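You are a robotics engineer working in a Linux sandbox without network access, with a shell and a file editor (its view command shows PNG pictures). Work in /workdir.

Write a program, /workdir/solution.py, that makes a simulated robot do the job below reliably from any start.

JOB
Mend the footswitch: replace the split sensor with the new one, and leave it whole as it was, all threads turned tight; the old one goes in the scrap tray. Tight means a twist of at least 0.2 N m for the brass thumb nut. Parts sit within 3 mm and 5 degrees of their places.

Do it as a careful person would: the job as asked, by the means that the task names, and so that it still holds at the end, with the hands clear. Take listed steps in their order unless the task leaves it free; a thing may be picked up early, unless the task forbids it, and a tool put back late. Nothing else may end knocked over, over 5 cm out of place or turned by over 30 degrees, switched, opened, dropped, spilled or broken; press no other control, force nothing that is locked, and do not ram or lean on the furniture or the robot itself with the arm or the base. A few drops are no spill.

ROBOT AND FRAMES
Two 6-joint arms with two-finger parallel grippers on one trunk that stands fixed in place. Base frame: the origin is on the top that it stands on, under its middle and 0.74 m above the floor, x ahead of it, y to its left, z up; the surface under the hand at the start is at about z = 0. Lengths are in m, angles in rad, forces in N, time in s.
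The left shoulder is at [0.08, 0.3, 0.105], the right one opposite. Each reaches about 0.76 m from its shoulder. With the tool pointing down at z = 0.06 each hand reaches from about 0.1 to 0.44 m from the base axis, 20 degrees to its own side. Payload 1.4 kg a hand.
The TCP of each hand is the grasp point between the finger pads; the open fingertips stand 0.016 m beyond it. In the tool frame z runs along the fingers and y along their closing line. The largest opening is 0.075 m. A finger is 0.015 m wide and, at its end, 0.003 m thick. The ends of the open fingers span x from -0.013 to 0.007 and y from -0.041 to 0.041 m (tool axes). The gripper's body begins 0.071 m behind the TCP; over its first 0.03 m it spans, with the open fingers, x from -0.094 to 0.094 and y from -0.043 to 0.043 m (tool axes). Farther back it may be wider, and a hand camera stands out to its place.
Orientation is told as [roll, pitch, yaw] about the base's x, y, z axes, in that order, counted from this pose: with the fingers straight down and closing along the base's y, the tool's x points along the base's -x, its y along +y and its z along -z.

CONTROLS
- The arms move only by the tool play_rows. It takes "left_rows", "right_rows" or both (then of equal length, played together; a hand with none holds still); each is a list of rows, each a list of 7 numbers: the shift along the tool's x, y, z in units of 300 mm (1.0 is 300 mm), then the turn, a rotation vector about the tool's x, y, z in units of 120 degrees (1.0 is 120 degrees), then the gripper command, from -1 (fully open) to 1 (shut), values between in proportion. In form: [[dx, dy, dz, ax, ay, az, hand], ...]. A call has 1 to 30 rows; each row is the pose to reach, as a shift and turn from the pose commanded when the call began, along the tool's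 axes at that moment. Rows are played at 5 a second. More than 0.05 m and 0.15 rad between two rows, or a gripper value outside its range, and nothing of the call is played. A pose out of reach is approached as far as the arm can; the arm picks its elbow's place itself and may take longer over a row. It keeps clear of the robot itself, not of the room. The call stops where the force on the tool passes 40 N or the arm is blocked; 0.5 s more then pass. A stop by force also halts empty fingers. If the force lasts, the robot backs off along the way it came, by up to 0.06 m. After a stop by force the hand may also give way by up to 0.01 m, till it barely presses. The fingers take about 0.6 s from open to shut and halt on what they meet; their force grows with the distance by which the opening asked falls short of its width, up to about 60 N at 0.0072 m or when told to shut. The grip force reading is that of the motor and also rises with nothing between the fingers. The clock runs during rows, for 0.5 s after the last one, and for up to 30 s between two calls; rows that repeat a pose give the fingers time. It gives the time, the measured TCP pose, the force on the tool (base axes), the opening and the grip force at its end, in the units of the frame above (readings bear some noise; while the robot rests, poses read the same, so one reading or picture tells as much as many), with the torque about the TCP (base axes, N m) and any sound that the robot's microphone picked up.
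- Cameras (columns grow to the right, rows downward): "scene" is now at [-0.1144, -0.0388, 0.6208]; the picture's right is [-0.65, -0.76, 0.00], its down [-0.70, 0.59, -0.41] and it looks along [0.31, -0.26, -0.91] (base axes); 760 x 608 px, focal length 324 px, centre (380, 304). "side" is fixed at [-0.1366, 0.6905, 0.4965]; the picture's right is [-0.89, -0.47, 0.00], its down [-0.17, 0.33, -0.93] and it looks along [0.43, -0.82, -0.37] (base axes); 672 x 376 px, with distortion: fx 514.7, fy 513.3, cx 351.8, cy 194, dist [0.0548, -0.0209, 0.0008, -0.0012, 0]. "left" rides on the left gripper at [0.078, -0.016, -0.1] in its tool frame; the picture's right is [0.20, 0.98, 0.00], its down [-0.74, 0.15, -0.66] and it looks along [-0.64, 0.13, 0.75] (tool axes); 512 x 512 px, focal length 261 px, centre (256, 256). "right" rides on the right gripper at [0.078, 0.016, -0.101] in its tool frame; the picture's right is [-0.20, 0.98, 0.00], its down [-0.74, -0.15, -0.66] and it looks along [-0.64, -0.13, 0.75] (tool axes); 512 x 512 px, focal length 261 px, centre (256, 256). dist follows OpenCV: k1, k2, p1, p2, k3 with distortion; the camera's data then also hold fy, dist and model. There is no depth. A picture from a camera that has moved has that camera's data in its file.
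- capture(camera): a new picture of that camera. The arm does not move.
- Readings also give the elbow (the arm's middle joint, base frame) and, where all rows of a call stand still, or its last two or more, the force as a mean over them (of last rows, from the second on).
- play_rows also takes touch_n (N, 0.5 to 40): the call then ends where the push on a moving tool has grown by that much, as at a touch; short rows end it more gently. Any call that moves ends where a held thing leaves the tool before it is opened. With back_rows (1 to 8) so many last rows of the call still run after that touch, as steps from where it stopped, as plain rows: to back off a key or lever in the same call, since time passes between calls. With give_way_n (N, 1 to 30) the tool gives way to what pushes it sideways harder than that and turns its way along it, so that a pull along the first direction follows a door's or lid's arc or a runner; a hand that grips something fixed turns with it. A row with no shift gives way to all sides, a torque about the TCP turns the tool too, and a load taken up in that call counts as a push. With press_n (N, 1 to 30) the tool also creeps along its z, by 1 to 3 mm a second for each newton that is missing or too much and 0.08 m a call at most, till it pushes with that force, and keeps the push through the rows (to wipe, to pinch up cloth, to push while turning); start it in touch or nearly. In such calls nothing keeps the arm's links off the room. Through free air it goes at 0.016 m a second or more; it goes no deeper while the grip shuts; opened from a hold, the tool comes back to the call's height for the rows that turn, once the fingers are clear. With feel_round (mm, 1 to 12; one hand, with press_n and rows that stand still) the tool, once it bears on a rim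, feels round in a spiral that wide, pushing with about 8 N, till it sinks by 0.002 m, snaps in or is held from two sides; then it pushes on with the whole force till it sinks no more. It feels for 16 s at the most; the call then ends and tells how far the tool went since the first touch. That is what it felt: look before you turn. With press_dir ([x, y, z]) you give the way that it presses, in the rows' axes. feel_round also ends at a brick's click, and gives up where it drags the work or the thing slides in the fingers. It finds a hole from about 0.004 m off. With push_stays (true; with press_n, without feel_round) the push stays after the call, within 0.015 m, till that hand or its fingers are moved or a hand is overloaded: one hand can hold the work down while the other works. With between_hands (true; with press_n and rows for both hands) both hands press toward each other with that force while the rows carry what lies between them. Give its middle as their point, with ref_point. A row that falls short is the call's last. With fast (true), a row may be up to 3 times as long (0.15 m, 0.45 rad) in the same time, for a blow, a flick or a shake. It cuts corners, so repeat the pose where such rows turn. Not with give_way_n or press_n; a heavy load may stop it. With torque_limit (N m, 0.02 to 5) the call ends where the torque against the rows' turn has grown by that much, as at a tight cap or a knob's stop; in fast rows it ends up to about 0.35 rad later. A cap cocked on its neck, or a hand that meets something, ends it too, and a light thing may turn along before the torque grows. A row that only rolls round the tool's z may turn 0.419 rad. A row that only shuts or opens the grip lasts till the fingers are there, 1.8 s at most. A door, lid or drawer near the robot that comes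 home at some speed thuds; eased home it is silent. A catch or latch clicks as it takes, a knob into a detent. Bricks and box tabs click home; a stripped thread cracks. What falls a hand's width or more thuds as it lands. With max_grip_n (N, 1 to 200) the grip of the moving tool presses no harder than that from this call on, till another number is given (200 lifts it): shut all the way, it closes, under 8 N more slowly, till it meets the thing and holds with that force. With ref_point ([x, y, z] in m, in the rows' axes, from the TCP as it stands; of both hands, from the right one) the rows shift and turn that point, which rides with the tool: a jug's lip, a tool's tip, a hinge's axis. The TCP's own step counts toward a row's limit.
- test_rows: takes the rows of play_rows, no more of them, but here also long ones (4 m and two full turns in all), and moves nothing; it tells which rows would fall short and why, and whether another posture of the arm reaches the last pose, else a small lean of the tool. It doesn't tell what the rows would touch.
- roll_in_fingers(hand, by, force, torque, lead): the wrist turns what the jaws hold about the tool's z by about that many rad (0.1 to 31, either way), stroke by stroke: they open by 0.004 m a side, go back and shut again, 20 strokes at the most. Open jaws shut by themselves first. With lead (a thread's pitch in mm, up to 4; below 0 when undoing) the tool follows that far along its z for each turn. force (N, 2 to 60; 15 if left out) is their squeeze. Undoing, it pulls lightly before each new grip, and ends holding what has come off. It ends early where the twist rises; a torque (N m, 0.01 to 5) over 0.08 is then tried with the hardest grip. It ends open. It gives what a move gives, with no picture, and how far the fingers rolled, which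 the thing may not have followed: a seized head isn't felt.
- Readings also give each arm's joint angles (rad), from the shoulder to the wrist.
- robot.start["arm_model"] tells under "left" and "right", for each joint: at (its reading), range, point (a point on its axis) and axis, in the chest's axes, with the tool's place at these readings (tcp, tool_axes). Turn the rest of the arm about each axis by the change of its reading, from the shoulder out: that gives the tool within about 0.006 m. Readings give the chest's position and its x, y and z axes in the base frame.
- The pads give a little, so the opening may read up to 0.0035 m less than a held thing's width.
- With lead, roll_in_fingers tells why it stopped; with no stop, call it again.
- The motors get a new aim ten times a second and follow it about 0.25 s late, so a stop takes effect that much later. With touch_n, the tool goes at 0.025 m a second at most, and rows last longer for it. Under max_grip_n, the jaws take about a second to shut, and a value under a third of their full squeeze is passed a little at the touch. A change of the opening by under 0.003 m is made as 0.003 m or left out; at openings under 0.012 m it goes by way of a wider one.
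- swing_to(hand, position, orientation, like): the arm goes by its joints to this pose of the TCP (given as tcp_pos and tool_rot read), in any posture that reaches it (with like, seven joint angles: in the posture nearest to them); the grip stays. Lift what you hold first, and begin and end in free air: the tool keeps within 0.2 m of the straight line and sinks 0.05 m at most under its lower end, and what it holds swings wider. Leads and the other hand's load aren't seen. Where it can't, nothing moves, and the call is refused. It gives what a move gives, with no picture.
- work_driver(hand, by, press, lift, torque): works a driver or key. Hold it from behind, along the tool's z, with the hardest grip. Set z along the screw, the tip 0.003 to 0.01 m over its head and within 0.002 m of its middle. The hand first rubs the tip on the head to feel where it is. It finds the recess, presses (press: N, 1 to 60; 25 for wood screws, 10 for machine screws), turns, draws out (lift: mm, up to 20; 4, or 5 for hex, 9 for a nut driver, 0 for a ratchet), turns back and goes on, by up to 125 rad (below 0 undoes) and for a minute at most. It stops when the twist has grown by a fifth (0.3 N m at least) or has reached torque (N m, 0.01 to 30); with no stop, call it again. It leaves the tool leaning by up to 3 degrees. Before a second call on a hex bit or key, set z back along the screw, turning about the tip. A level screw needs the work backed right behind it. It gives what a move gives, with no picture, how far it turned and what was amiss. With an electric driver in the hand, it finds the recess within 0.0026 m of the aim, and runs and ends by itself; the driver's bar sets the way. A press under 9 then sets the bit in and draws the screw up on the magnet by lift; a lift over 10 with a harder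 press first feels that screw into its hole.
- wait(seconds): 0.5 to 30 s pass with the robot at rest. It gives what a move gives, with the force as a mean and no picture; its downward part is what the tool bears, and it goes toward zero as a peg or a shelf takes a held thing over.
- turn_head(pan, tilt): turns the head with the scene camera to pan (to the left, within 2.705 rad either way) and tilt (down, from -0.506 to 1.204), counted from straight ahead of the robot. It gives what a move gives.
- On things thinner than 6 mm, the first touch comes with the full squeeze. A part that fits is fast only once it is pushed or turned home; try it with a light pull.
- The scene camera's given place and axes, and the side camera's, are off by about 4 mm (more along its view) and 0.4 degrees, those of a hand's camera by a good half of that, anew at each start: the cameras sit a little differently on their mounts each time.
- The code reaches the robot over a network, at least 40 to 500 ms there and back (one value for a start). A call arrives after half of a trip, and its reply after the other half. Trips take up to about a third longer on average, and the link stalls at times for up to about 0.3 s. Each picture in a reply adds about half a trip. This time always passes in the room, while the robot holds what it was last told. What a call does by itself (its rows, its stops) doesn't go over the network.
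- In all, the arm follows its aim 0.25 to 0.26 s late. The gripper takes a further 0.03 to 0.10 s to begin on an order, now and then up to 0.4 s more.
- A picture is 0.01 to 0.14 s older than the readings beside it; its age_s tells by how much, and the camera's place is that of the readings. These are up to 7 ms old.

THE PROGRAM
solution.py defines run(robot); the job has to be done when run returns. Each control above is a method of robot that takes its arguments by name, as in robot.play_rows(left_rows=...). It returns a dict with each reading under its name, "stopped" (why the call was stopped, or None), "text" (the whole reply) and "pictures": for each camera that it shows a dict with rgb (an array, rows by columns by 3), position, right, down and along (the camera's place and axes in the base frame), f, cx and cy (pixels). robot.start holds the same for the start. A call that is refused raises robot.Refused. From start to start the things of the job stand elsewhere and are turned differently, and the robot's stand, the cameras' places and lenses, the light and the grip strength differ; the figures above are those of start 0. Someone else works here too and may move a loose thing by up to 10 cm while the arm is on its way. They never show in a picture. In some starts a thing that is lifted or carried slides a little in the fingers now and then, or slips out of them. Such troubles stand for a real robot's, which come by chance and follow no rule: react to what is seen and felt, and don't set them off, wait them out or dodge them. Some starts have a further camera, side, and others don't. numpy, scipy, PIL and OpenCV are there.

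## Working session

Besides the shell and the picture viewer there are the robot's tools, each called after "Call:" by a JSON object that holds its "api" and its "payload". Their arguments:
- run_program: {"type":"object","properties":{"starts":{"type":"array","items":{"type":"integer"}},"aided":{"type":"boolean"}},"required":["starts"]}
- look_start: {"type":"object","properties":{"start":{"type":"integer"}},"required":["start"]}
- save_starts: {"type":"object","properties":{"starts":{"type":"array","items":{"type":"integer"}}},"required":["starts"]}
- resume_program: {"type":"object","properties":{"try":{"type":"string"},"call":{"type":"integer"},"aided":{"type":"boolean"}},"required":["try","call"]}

Start 0 reads:
time: 0.0
left_tcp_pos: [0.3965, 0.2955, 0.115]
left_tool_rot: [-0.007, 0.016, 0.0]
left_wrist_force: [0.0, -0.5, -1.0]
left_ft_torque: [0.02, 0.02, 0.0]
left_width: 0.075
left_gripper_force: 0.0
left_joint angles: [0.009, 0.44, 0.0, 1.33, 1.388, 1.564, 0.009]
left_elbow: [0.1921, 0.299, 0.344]
right_tcp_pos: [0.3967, -0.2962, 0.1208]
right_tool_rot: [0.004, 0.031, 0.0]
right_wrist_force: [0.3, 0.1, -0.1]
right_ft_torque: [0.0, 0.0, 0.01]
right_width: 0.075
right_gripper_force: 0.1
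right_joint angles: [0.009, 0.457, 0.0, 1.285, 1.431, 1.567, 0.009]
right_elbow: [0.197, -0.299, 0.342]
chest position: [0.0001, -0.0, 0.105]
chest axes: [[1.0, 0.0, 0.0], [0.0, 1.0, 0.0], [0.0, 0.0, 1.0]]
head pan, tilt: [-0.705, 1.152]
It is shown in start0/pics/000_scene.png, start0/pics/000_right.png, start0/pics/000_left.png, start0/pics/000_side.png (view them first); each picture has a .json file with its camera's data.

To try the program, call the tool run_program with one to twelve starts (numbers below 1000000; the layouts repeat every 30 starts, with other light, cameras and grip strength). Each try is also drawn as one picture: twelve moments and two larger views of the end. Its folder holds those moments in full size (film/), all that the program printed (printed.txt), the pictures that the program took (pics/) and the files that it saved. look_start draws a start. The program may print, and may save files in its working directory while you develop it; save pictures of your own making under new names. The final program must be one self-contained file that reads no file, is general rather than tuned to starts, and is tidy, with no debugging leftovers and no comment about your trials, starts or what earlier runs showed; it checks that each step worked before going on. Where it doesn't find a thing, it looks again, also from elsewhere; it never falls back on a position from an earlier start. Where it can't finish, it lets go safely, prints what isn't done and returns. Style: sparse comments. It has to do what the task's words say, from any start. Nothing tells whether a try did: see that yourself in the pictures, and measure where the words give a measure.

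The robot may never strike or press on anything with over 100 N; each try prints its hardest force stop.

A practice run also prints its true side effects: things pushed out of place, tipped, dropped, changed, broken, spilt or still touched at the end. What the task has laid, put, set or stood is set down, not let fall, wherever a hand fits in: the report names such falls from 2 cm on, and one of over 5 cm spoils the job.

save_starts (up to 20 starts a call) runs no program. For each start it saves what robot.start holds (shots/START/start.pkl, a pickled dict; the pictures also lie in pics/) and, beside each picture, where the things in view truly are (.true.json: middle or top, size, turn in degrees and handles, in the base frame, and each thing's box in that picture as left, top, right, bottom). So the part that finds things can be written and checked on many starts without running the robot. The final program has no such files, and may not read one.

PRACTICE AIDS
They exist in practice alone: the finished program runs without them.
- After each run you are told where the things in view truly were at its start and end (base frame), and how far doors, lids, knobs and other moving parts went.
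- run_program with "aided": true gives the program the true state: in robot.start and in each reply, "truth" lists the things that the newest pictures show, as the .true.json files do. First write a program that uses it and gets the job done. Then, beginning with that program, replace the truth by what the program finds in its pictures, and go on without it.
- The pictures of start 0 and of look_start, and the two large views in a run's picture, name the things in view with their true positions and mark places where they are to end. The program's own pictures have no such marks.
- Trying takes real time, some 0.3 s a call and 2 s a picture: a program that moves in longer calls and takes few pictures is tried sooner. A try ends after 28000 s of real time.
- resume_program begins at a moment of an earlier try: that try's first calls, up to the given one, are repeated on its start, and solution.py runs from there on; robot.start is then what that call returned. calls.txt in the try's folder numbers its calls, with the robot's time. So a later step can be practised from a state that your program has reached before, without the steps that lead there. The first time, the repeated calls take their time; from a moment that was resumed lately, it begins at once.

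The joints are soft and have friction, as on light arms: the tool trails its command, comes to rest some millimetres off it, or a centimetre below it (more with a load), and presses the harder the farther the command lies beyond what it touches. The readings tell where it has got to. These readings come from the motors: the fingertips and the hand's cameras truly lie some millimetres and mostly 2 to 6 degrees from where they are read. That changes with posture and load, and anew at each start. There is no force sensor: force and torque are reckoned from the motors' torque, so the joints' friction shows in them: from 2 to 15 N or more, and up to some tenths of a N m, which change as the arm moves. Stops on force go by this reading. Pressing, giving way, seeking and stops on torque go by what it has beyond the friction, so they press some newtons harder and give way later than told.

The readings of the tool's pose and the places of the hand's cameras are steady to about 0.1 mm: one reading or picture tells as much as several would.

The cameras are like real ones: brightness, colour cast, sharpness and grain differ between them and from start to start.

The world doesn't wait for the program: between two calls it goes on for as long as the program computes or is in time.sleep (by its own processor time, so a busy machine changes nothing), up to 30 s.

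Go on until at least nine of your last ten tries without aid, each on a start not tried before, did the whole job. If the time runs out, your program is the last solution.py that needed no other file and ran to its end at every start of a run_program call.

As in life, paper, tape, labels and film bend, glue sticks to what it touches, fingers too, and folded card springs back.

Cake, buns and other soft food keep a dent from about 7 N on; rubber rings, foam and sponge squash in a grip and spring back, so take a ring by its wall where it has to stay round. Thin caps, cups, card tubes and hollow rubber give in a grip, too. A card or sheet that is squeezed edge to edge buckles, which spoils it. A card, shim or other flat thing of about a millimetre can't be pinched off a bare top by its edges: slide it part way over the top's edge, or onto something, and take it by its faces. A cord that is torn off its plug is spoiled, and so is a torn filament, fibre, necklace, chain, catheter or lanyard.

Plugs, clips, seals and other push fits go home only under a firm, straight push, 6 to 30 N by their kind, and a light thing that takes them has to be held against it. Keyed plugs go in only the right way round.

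```bash
cd /workdir; ls -laR . | head -50; cat start0/pics/*.json; nproc; free -g; python3 -c "import cv2, scipy, numpy; print(cv2.__version__, scipy.__version__, numpy.__version__)"
```

```text
.:
total 16
drwxr-xr-x  4 agent agent 4096 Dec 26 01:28 .
drwxr-xr-x 22 root  root  4096 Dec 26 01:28 ..
drwxr-xr-x  2 agent agent 4096 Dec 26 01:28 pics
drwxr-xr-x  3 agent agent 4096 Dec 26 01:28 start0

./pics:
total 8
drwxr-xr-x 2 agent agent 4096 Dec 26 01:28 .
drwxr-xr-x 4 agent agent 4096 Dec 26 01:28 ..

./start0:
total 12
drwxr-xr-x 3 agent agent 4096 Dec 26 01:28 .
drwxr-xr-x 4 agent agent 4096 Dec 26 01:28 ..
drwxr-xr-x 2 agent agent 4096 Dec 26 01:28 pics

./start0/pics:
total 1748
drwxr-xr-x 2 agent agent   4096 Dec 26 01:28 .
drwxr-xr-x 3 agent agent   4096 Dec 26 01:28 ..
-rw-r--r-- 1 agent agent    199 Jan  1  1970 000_left.json
-rw-r--r-- 1 agent agent 315774 Jan  1  1970 000_left.png
-rw-r--r-- 1 agent agent    201 Jan  1  1970 000_right.json
-rw-r--r-- 1 agent agent 376752 Jan  1  1970 000_right.png
-rw-r--r-- 1 agent agent    201 Jan  1  1970 000_scene.json
-rw-r--r-- 1 agent agent 656858 Jan  1  1970 000_scene.png
-rw-r--r-- 1 agent agent    278 Jan  1  1970 000_side.json
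-rw-r--r-- 1 agent agent 408264 Jan  1  1970 000_side.png
{"position": [0.3206, 0.2801, 0.2176], "right": [-0.2028, 0.9792, -0.0038], "down": [0.7484, 0.1575, 0.6443], "along": [0.6315, 0.1278, -0.7648], "f": 261.1, "cx": 256.0, "cy": 256.0, "age_s": 0.041}{"position": [0.3217, -0.2799, 0.2235], "right": [0.2034, 0.9791, -0.0025], "down": [0.7584, -0.1559, 0.6329], "along": [0.6193, -0.1307, -0.7742], "f": 261.1, "cx": 256.0, "cy": 256.0, "age_s": 0.027}{"position": [-0.1144, -0.0388, 0.6208], "right": [-0.6481, -0.7616, 0.0], "down": [-0.6957, 0.5921, -0.4067], "along": [0.3097, -0.2636, -0.9136], "f": 324.1, "cx": 380.0, "cy": 304.0, "age_s": 0.024}{"position": [-0.1366, 0.6905, 0.4965], "right": [-0.885, -0.4655, 0.0], "down": [-0.1737, 0.3303, -0.9277], "along": [0.4319, -0.8211, -0.3732], "f": 514.7, "cx": 351.8, "cy": 194.0, "fy": 513.3, "dist": [0.0548, -0.0209, 0.0008, -0.0012, 0], "model": "radial", "age_s": 0.017}2
               total        used        free      shared  buff/cache   available
Mem:               3           0           3           0           0           3
Swap:              0           0           0
4.12.0 1.16.1 2.3.5
```

View /workdir/start0/pics/000_scene.png

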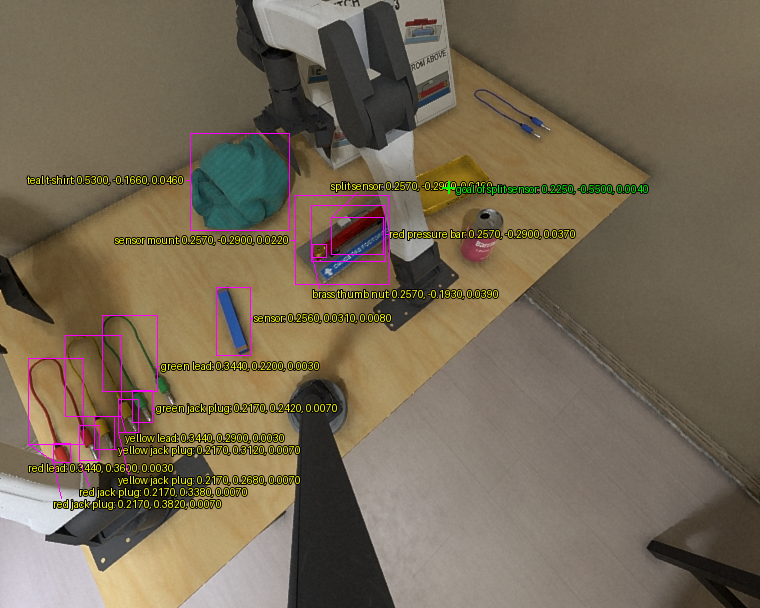

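View /workdir/start0/pics/000_right.png

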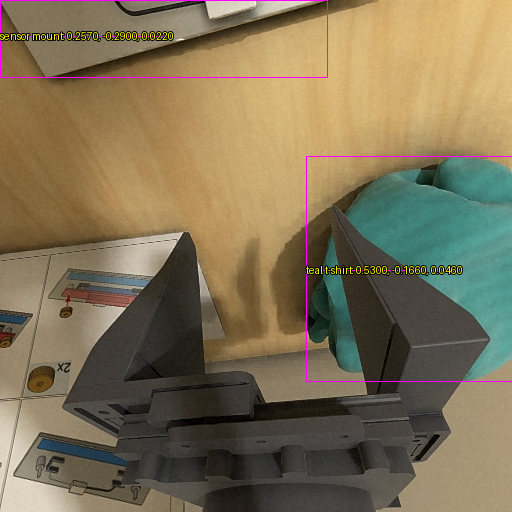

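View /workdir/start0/pics/000_left.png

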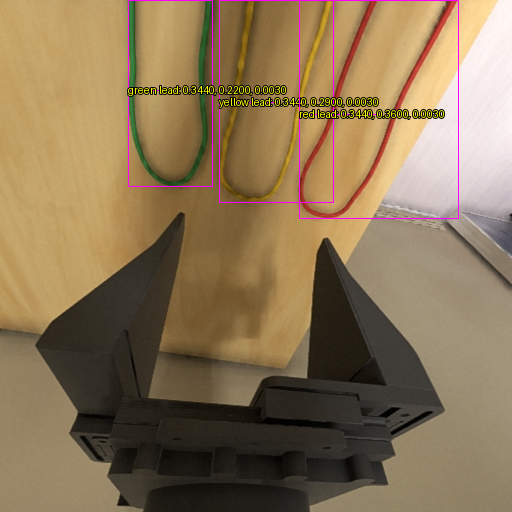

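View /workdir/start0/pics/000_side.png

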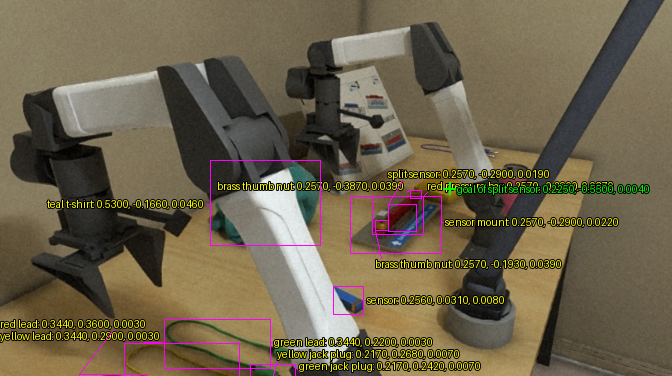

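Call:
{"api": "save_starts", "payload": {"starts": [0,1,2,3,4,5,6,7,8,9,10,11,12,13,14,15,16,17,18,19]}}

```text
shots/0: start.pkl, pics/000_scene.true.json, pics/000_right.true.json, pics/000_left.true.json, pics/000_side.true.json
shots/1: start.pkl, pics/000_scene.true.json, pics/000_right.true.json, pics/000_left.true.json, pics/000_side.true.json
shots/2: start.pkl, pics/000_scene.true.json, pics/000_right.true.json, pics/000_left.true.json, pics/000_side.true.json
shots/3: start.pkl, pics/000_scene.true.json, pics/000_right.true.json, pics/000_left.true.json, pics/000_side.true.json
shots/4: start.pkl, pics/000_scene.true.json, pics/000_right.true.json, pics/000_left.true.json, pics/000_side.true.json
shots/5: start.pkl, pics/000_scene.true.json, pics/000_right.true.json, pics/000_left.true.json, pics/000_side.true.json
shots/6: start.pkl, pics/000_scene.true.json, pics/000_right.true.json, pics/000_left.true.json, pics/000_side.true.json
shots/7: start.pkl, pics/000_scene.true.json, pics/000_right.true.json, pics/000_left.true.json, pics/000_side.true.json
shots/8: start.pkl, pics/000_scene.true.json, pics/000_right.true.json, pics/000_left.true.json, pics/000_side.true.json
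shots/9: start.pkl, pics/000_scene.true.json, pics/000_right.true.json, pics/000_left.true.json, pics/000_side.true.json
shots/10: start.pkl, pics/000_scene.true.json, pics/000_right.true.json, pics/000_left.true.json, pics/000_side.true.json
shots/11: start.pkl, pics/000_scene.true.json, pics/000_right.true.json, pics/000_left.true.json, pics/000_side.true.json
shots/12: start.pkl, pics/000_scene.true.json, pics/000_right.true.json, pics/000_left.true.json, pics/000_side.true.json
shots/13: start.pkl, pics/000_scene.true.json, pics/000_right.true.json, pics/000_left.true.json, pics/000_side.true.json
shots/14: start.pkl, pics/000_scene.true.json, pics/000_right.true.json, pics/000_left.true.json, pics/000_side.true.json
shots/15: start.pkl, pics/000_scene.true.json, pics/000_right.true.json, pics/000_left.true.json, pics/000_side.true.json
shots/16: start.pkl, pics/000_scene.true.json, pics/000_right.true.json, pics/000_left.true.json, pics/000_side.true.json
shots/17: start.pkl, pics/000_scene.true.json, pics/000_right.true.json, pics/000_left.true.json, pics/000_side.true.json
shots/18: start.pkl, pics/000_scene.true.json, pics/000_right.true.json, pics/000_left.true.json, pics/000_side.true.json
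shots/19: start.pkl, pics/000_scene.true.json, pics/000_right.true.json, pics/000_left.true.json, pics/000_side.true.json
```

Call:
{"api": "look_start", "payload": {"start": 1}}

```text
time: 0.0
left_tcp_pos: [0.3976, 0.2956, 0.1057]
left_tool_rot: [-0.007, 0.012, 0.002]
left_wrist_force: [-0.1, 0.5, 0.2]
left_ft_torque: [0.02, 0.01, -0.02]
left_width: 0.075
left_gripper_force: 0.0
left_joint angles: [0.009, 0.44, 0.0, 1.365, 1.349, 1.564, 0.009]
left_elbow: [0.1919, 0.2991, 0.344]
right_tcp_pos: [0.3969, -0.2961, 0.1212]
right_tool_rot: [0.004, 0.03, 0.0]
right_wrist_force: [0.6, -0.5, -0.4]
right_ft_torque: [0.02, 0.0, 0.04]
right_width: 0.075
right_gripper_force: 0.1
right_joint angles: [0.009, 0.457, 0.0, 1.283, 1.433, 1.567, 0.009]
right_elbow: [0.1962, -0.2988, 0.342]
chest position: [-0.0002, 0.0, 0.1049]
chest axes: [[1.0, 0.0, 0.0], [0.0, 1.0, 0.0], [0.0, 0.0, 1.0]]
head pan, tilt: [-0.742, 0.913]
pictures: runs/002_start1/pics/000_scene.png, runs/002_start1/pics/000_right.png, runs/002_start1/pics/000_left.png, runs/002_start1/pics/000_side.png
```

```bash
cd /workdir; ls shots/0 shots/0/pics; cat shots/0/pics/000_scene.true.json; echo; python3 -c "
import pickle
d=pickle.load(open('shots/0/start.pkl','rb'))
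for k,v in d.items():
    if k=='pictures':
        for c,p in v.items(): print(c,{a:(b if a!='rgb' else b.shape) for a,b in p.items()})
    else: print(k,repr(v))
"
```

```text
shots/0:
pics
start.pkl

shots/0/pics:
000_left.json
000_left.png
000_left.true.json
000_right.json
000_right.png
000_right.true.json
000_scene.json
000_scene.png
000_scene.true.json
000_side.json
000_side.png
000_side.true.json
{"time_s": 0.0, "things": [{"name": "sensor", "centre": [0.256, 0.031, 0.008], "size": [0.15, 0.02, 0.016], "yaw": 166.0, "tilt": 0, "foot_top_z": [0.0, 0.016], "box": [216, 287, 250, 355]}, {"name": "red pressure bar", "centre": [0.257, -0.29, 0.037], "size": [0.224, 0.026, 0.019], "yaw": -90.0, "tilt": 0, "foot_top_z": [0.027, 0.046], "box": [311, 205, 385, 261]}, {"name": "brass thumb nut", "centre": [0.257, -0.193, 0.039], "size": [0.027, 0.026, 0.014], "yaw": -90.0, "tilt": 0, "foot_top_z": [0.032, 0.046], "box": [312, 244, 326, 257]}, {"name": "brass thumb nut", "centre": [0.257, -0.387, 0.039], "size": [0.027, 0.026, 0.014], "yaw": -90.0, "tilt": 0, "foot_top_z": [0.032, 0.046]}, {"name": "split sensor", "centre": [0.257, -0.29, 0.019], "size": [0.15, 0.02, 0.016], "yaw": -90.0, "tilt": 0, "foot_top_z": [0.011, 0.027], "box": [331, 217, 383, 254]}, {"name": "scrap tray", "top": [0.225, -0.55, 0.004], "size": [0.194, 0.094], "yaw": -101.0}, {"name": "yellow lead", "centre": [0.344, 0.29, 0.003], "corners": [[0.421, 0.306, 0.002], [0.25, 0.312, 0.007], [0.25, 0.268, 0.007], [0.418, 0.269, 0.002]], "top_z": 0.007, "box": [65, 335, 121, 416]}, {"name": "red lead", "centre": [0.344, 0.36, 0.003], "corners": [[0.421, 0.377, 0.002], [0.25, 0.382, 0.007], [0.25, 0.338, 0.007], [0.417, 0.34, 0.002]], "top_z": 0.007, "box": [28, 358, 83, 444]}, {"name": "green lead", "centre":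 [0.344, 0.22, 0.003], "corners": [[0.42, 0.235, 0.002], [0.25, 0.242, 0.007], [0.25, 0.198, 0.007], [0.422, 0.207, 0.002]], "top_z": 0.007, "box": [102, 315, 157, 391]}, {"name": "sensor mount", "centre": [0.257, -0.29, 0.022], "size": [0.26, 0.11, 0.043], "yaw": -90.0, "tilt": 0, "foot_top_z": [0.0, 0.043], "box": [295, 195, 389, 284]}, {"name": "teal t-shirt", "centre": [0.53, -0.166, 0.046], "corners": [[0.485, -0.049, 0.01], [0.443, -0.252, 0.068], [0.626, -0.268, 0.015], [0.611, -0.071, 0.005]], "top_z": 0.141, "own_corners": [[0.629, -0.209, 0.002], [0.597, -0.19, 0.002], [0.627, -0.127, 0.031], [0.626, -0.14, 0.004]], "lies_open": 0.13, "neck": [0.472, -0.145, 0.079], "box": [190, 133, 289, 230]}, {"name": "yellow jack plug", "centre": [0.217, 0.312, 0.007], "size": [0.014, 0.014, 0.07], "yaw": -96.0, "tilt": 90, "foot_top_z": [0.0, 0.014], "box": [94, 416, 114, 449]}, {"name": "yellow jack plug", "centre": [0.217, 0.268, 0.007], "size": [0.014, 0.014, 0.07], "yaw": -114.0, "tilt": 90, "foot_top_z": [0.0, 0.014], "box": [118, 399, 138, 432]}, {"name": "red jack plug", "centre": [0.217, 0.338, 0.007], "size": [0.014, 0.014, 0.07], "yaw": -95.0, "tilt": 90, "foot_top_z": [0.0, 0.014], "box": [79, 425, 99, 460]}, {"name": "green jack plug", "centre": [0.217, 0.242, 0.007], "size": [0.014, 0.014, 0.07], "yaw": -111.0, "tilt": 90, "foot_top_z": [0.0, 0.014], "box": [132, 390, 152, 422]}, {"name": "red jack plug", "centre": [0.217, 0.382, 0.007], "size": [0.014, 0.014, 0.07], "yaw": -95.0, "tilt": 90, "foot_top_z": [0.0, 0.014], "box": [53, 443, 70, 462]}]}
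stopped None
text 'time: 0.0\nleft_tcp_pos: [0.3965, 0.2955, 0.115]\nleft_tool_rot: [-0.007, 0.016, 0.0]\nleft_wrist_force: [0.0, -0.5, -1.0]\nleft_ft_torque: [0.02, 0.02, 0.0]\nleft_width: 0.075\nleft_gripper_force: 0.0\nleft_joint angles: [0.009, 0.44, 0.0, 1.33, 1.388, 1.564, 0.009]\nleft_elbow: [0.1921, 0.299, 0.344]\nright_tcp_pos: [0.3967, -0.2962, 0.1208]\nright_tool_rot: [0.004, 0.031, 0.0]\nright_wrist_force: [0.3, 0.1, -0.1]\nright_ft_torque: [0.0, 0.0, 0.01]\nright_width: 0.075\nright_gripper_force: 0.1\nright_joint angles: [0.009, 0.457, 0.0, 1.285, 1.431, 1.567, 0.009]\nright_elbow: [0.197, -0.299, 0.342]\nchest position: [0.0001, -0.0, 0.105]\nchest axes: [[1.0, 0.0, 0.0], [0.0, 1.0, 0.0], [0.0, 0.0, 1.0]]\nhead pan, tilt: [-0.705, 1.152]'
time 0.0
left_tcp_pos [0.3965, 0.2955, 0.115]
left_tool_rot [-0.007, 0.016, 0.0]
left_wrist_force [0.0, -0.5, -1.0]
left_ft_torque [0.02, 0.02, 0.0]
left_width 0.075
left_gripper_force 0.0
left_joint angles [0.009, 0.44, 0.0, 1.33, 1.388, 1.564, 0.009]
left_elbow [0.1921, 0.299, 0.344]
right_tcp_pos [0.3967, -0.2962, 0.1208]
right_tool_rot [0.004, 0.031, 0.0]
right_wrist_force [0.3, 0.1, -0.1]
right_ft_torque [0.0, 0.0, 0.01]
right_width 0.075
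right_gripper_force 0.1
right_joint angles [0.009, 0.457, 0.0, 1.285, 1.431, 1.567, 0.009]
right_elbow [0.197, -0.299, 0.342]
chest position [0.0001, -0.0, 0.105]
chest axes [[1.0, 0.0, 0.0], [0.0, 1.0, 0.0], [0.0, 0.0, 1.0]]
head pan, tilt [-0.705, 1.152]
scene {'position': array([-0.1144, -0.0388,  0.6208]), 'right': array([-0.6481, -0.7616,  0.    ]), 'down': array([-0.6957,  0.5921, -0.4067]), 'along': array([ 0.3097, -0.2636, -0.9136]), 'f': 324.1, 'cx': 380.0, 'cy': 304.0, 'age_s': 0.024, 'rgb': (608, 760, 3)}
right {'position': array([ 0.3217, -0.2799,  0.2235]), 'right': array([ 0.2034,  0.9791, -0.0025]), 'down': array([ 0.7584, -0.1559,  0.6329]), 'along': array([ 0.6193, -0.1307, -0.7742]), 'f': 261.1, 'cx': 256.0, 'cy': 256.0, 'age_s': 0.027, 'rgb': (512, 512, 3)}
left {'position': array([0.3206, 0.2801, 0.2176]), 'right': array([-0.2028,  0.9792, -0.0038]), 'down': array([0.7484, 0.1575, 0.6443]), 'along': array([ 0.6315,  0.1278, -0.7648]), 'f': 261.1, 'cx': 256.0, 'cy': 256.0, 'age_s': 0.041, 'rgb': (512, 512, 3)}
side {'position': array([-0.1366,  0.6905,  0.4965]), 'right': array([-0.885 , -0.4655,  0.    ]), 'down': array([-0.1737,  0.3303, -0.9277]), 'along': array([ 0.4319, -0.8211, -0.3732]), 'f': 514.7, 'cx': 351.8, 'cy': 194.0, 'fy': 513.3, 'dist': array([ 0.0548, -0.0209,  0.0008, -0.0012,  0.    ]), 'model': 'radial', 'age_s': 0.017, 'rgb': (376, 672, 3)}
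arm_model {'left': {'at': [0.00838, 0.43965, 0.0, 1.32924, 1.38806, 1.56364, 0.00855], 'range': [[-2.58309, 3.01942], [-1.53589, 2.05949], [0.0, 0.0], [0.03491, 3.05433], [-1.53589, 1.53589], [0.03491, 3.10669], [-2.05949, 2.05949]], 'point': [[0.06, 0.3, -0.0409], [0.08, 0.2998, 0.0], [0.08, 0.2998, 0.0], [0.1923, 0.2989, 0.2389], [0.4444, 0.2967, 0.2496], [0.4827, 0.2964, 0.175], [0.4427, 0.2965, 0.1403]], 'axis': [[0.0, 0.0, -1.0], [0.0084, 1.0, 0.0], [0.0, 0.0, 0.0], [0.0084, 1.0, 0.0], [0.0084, 1.0, 0.0], [0.9998, -0.0084, -0.0153], [0.0154, 0.007, 0.9999]], 'slides': [False, False, False, False, False, False, False], 'tcp': [0.3967, 0.2956, 0.01], 'tool_axes': [[-0.9999, -0.0002, 0.0154], [-0.0003, 1.0, -0.007], [-0.0154, -0.007, -0.9999]]}, 'right': {'at': [0.0082, 0.45728, 0.0, 1.28404, 1.43134, 1.56678, 0.00838], 'range': [[-2.58309, 3.01942], [-1.53589, 2.05949], [0.0, 0.0], [0.03491, 3.05433], [-1.53589, 1.53589], [0.03491, 3.10669], [-2.05949, 2.05949]], 'point': [[0.06, -0.3, -0.0409], [0.08, -0.2998, 0.0], [0.08, -0.2998, 0.0], [0.1965, -0.2989, 0.2369], [0.4482, -0.2968, 0.2545], [0.4853, -0.2965, 0.1793], [0.4448, -0.2967, 0.1452]], 'axis': [[0.0, 0.0, 1.0], [-0.0082, 1.0, 0.0], [0.0, 0.0, 0.0], [-0.0082, 1.0, 0.0], [-0.0082, 1.0, 0.0], [-0.9995, -0.0082, 0.031], [-0.031, 0.0038, -0.9995]], 'slides': [False, False, False, False, False, False, False], 'tcp': [0.3967, -0.2962, 0.0157], 'tool_axes': [[-0.9995, 0.0002, 0.031], [0.0003, 1.0, 0.0038], [-0.031, 0.0038, -0.9995]]}}
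```

Call:
{"api": "save_starts", "payload": {"starts": [20,21,22,23,24,25,26,27,28,29]}}

```text
shots/20: start.pkl, pics/000_scene.true.json, pics/000_right.true.json, pics/000_left.true.json, pics/000_side.true.json
shots/21: start.pkl, pics/000_scene.true.json, pics/000_right.true.json, pics/000_left.true.json, pics/000_side.true.json
shots/22: start.pkl, pics/000_scene.true.json, pics/000_right.true.json, pics/000_left.true.json, pics/000_side.true.json
shots/23: start.pkl, pics/000_scene.true.json, pics/000_right.true.json, pics/000_left.true.json, pics/000_side.true.json
shots/24: start.pkl, pics/000_scene.true.json, pics/000_right.true.json, pics/000_left.true.json, pics/000_side.true.json
shots/25: start.pkl, pics/000_scene.true.json, pics/000_right.true.json, pics/000_left.true.json, pics/000_side.true.json
shots/26: start.pkl, pics/000_scene.true.json, pics/000_right.true.json, pics/000_left.true.json, pics/000_side.true.json
shots/27: start.pkl, pics/000_scene.true.json, pics/000_right.true.json, pics/000_left.true.json, pics/000_side.true.json
shots/28: start.pkl, pics/000_scene.true.json, pics/000_right.true.json, pics/000_left.true.json, pics/000_side.true.json
shots/29: start.pkl, pics/000_scene.true.json, pics/000_right.true.json, pics/000_left.true.json, pics/000_side.true.json
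```

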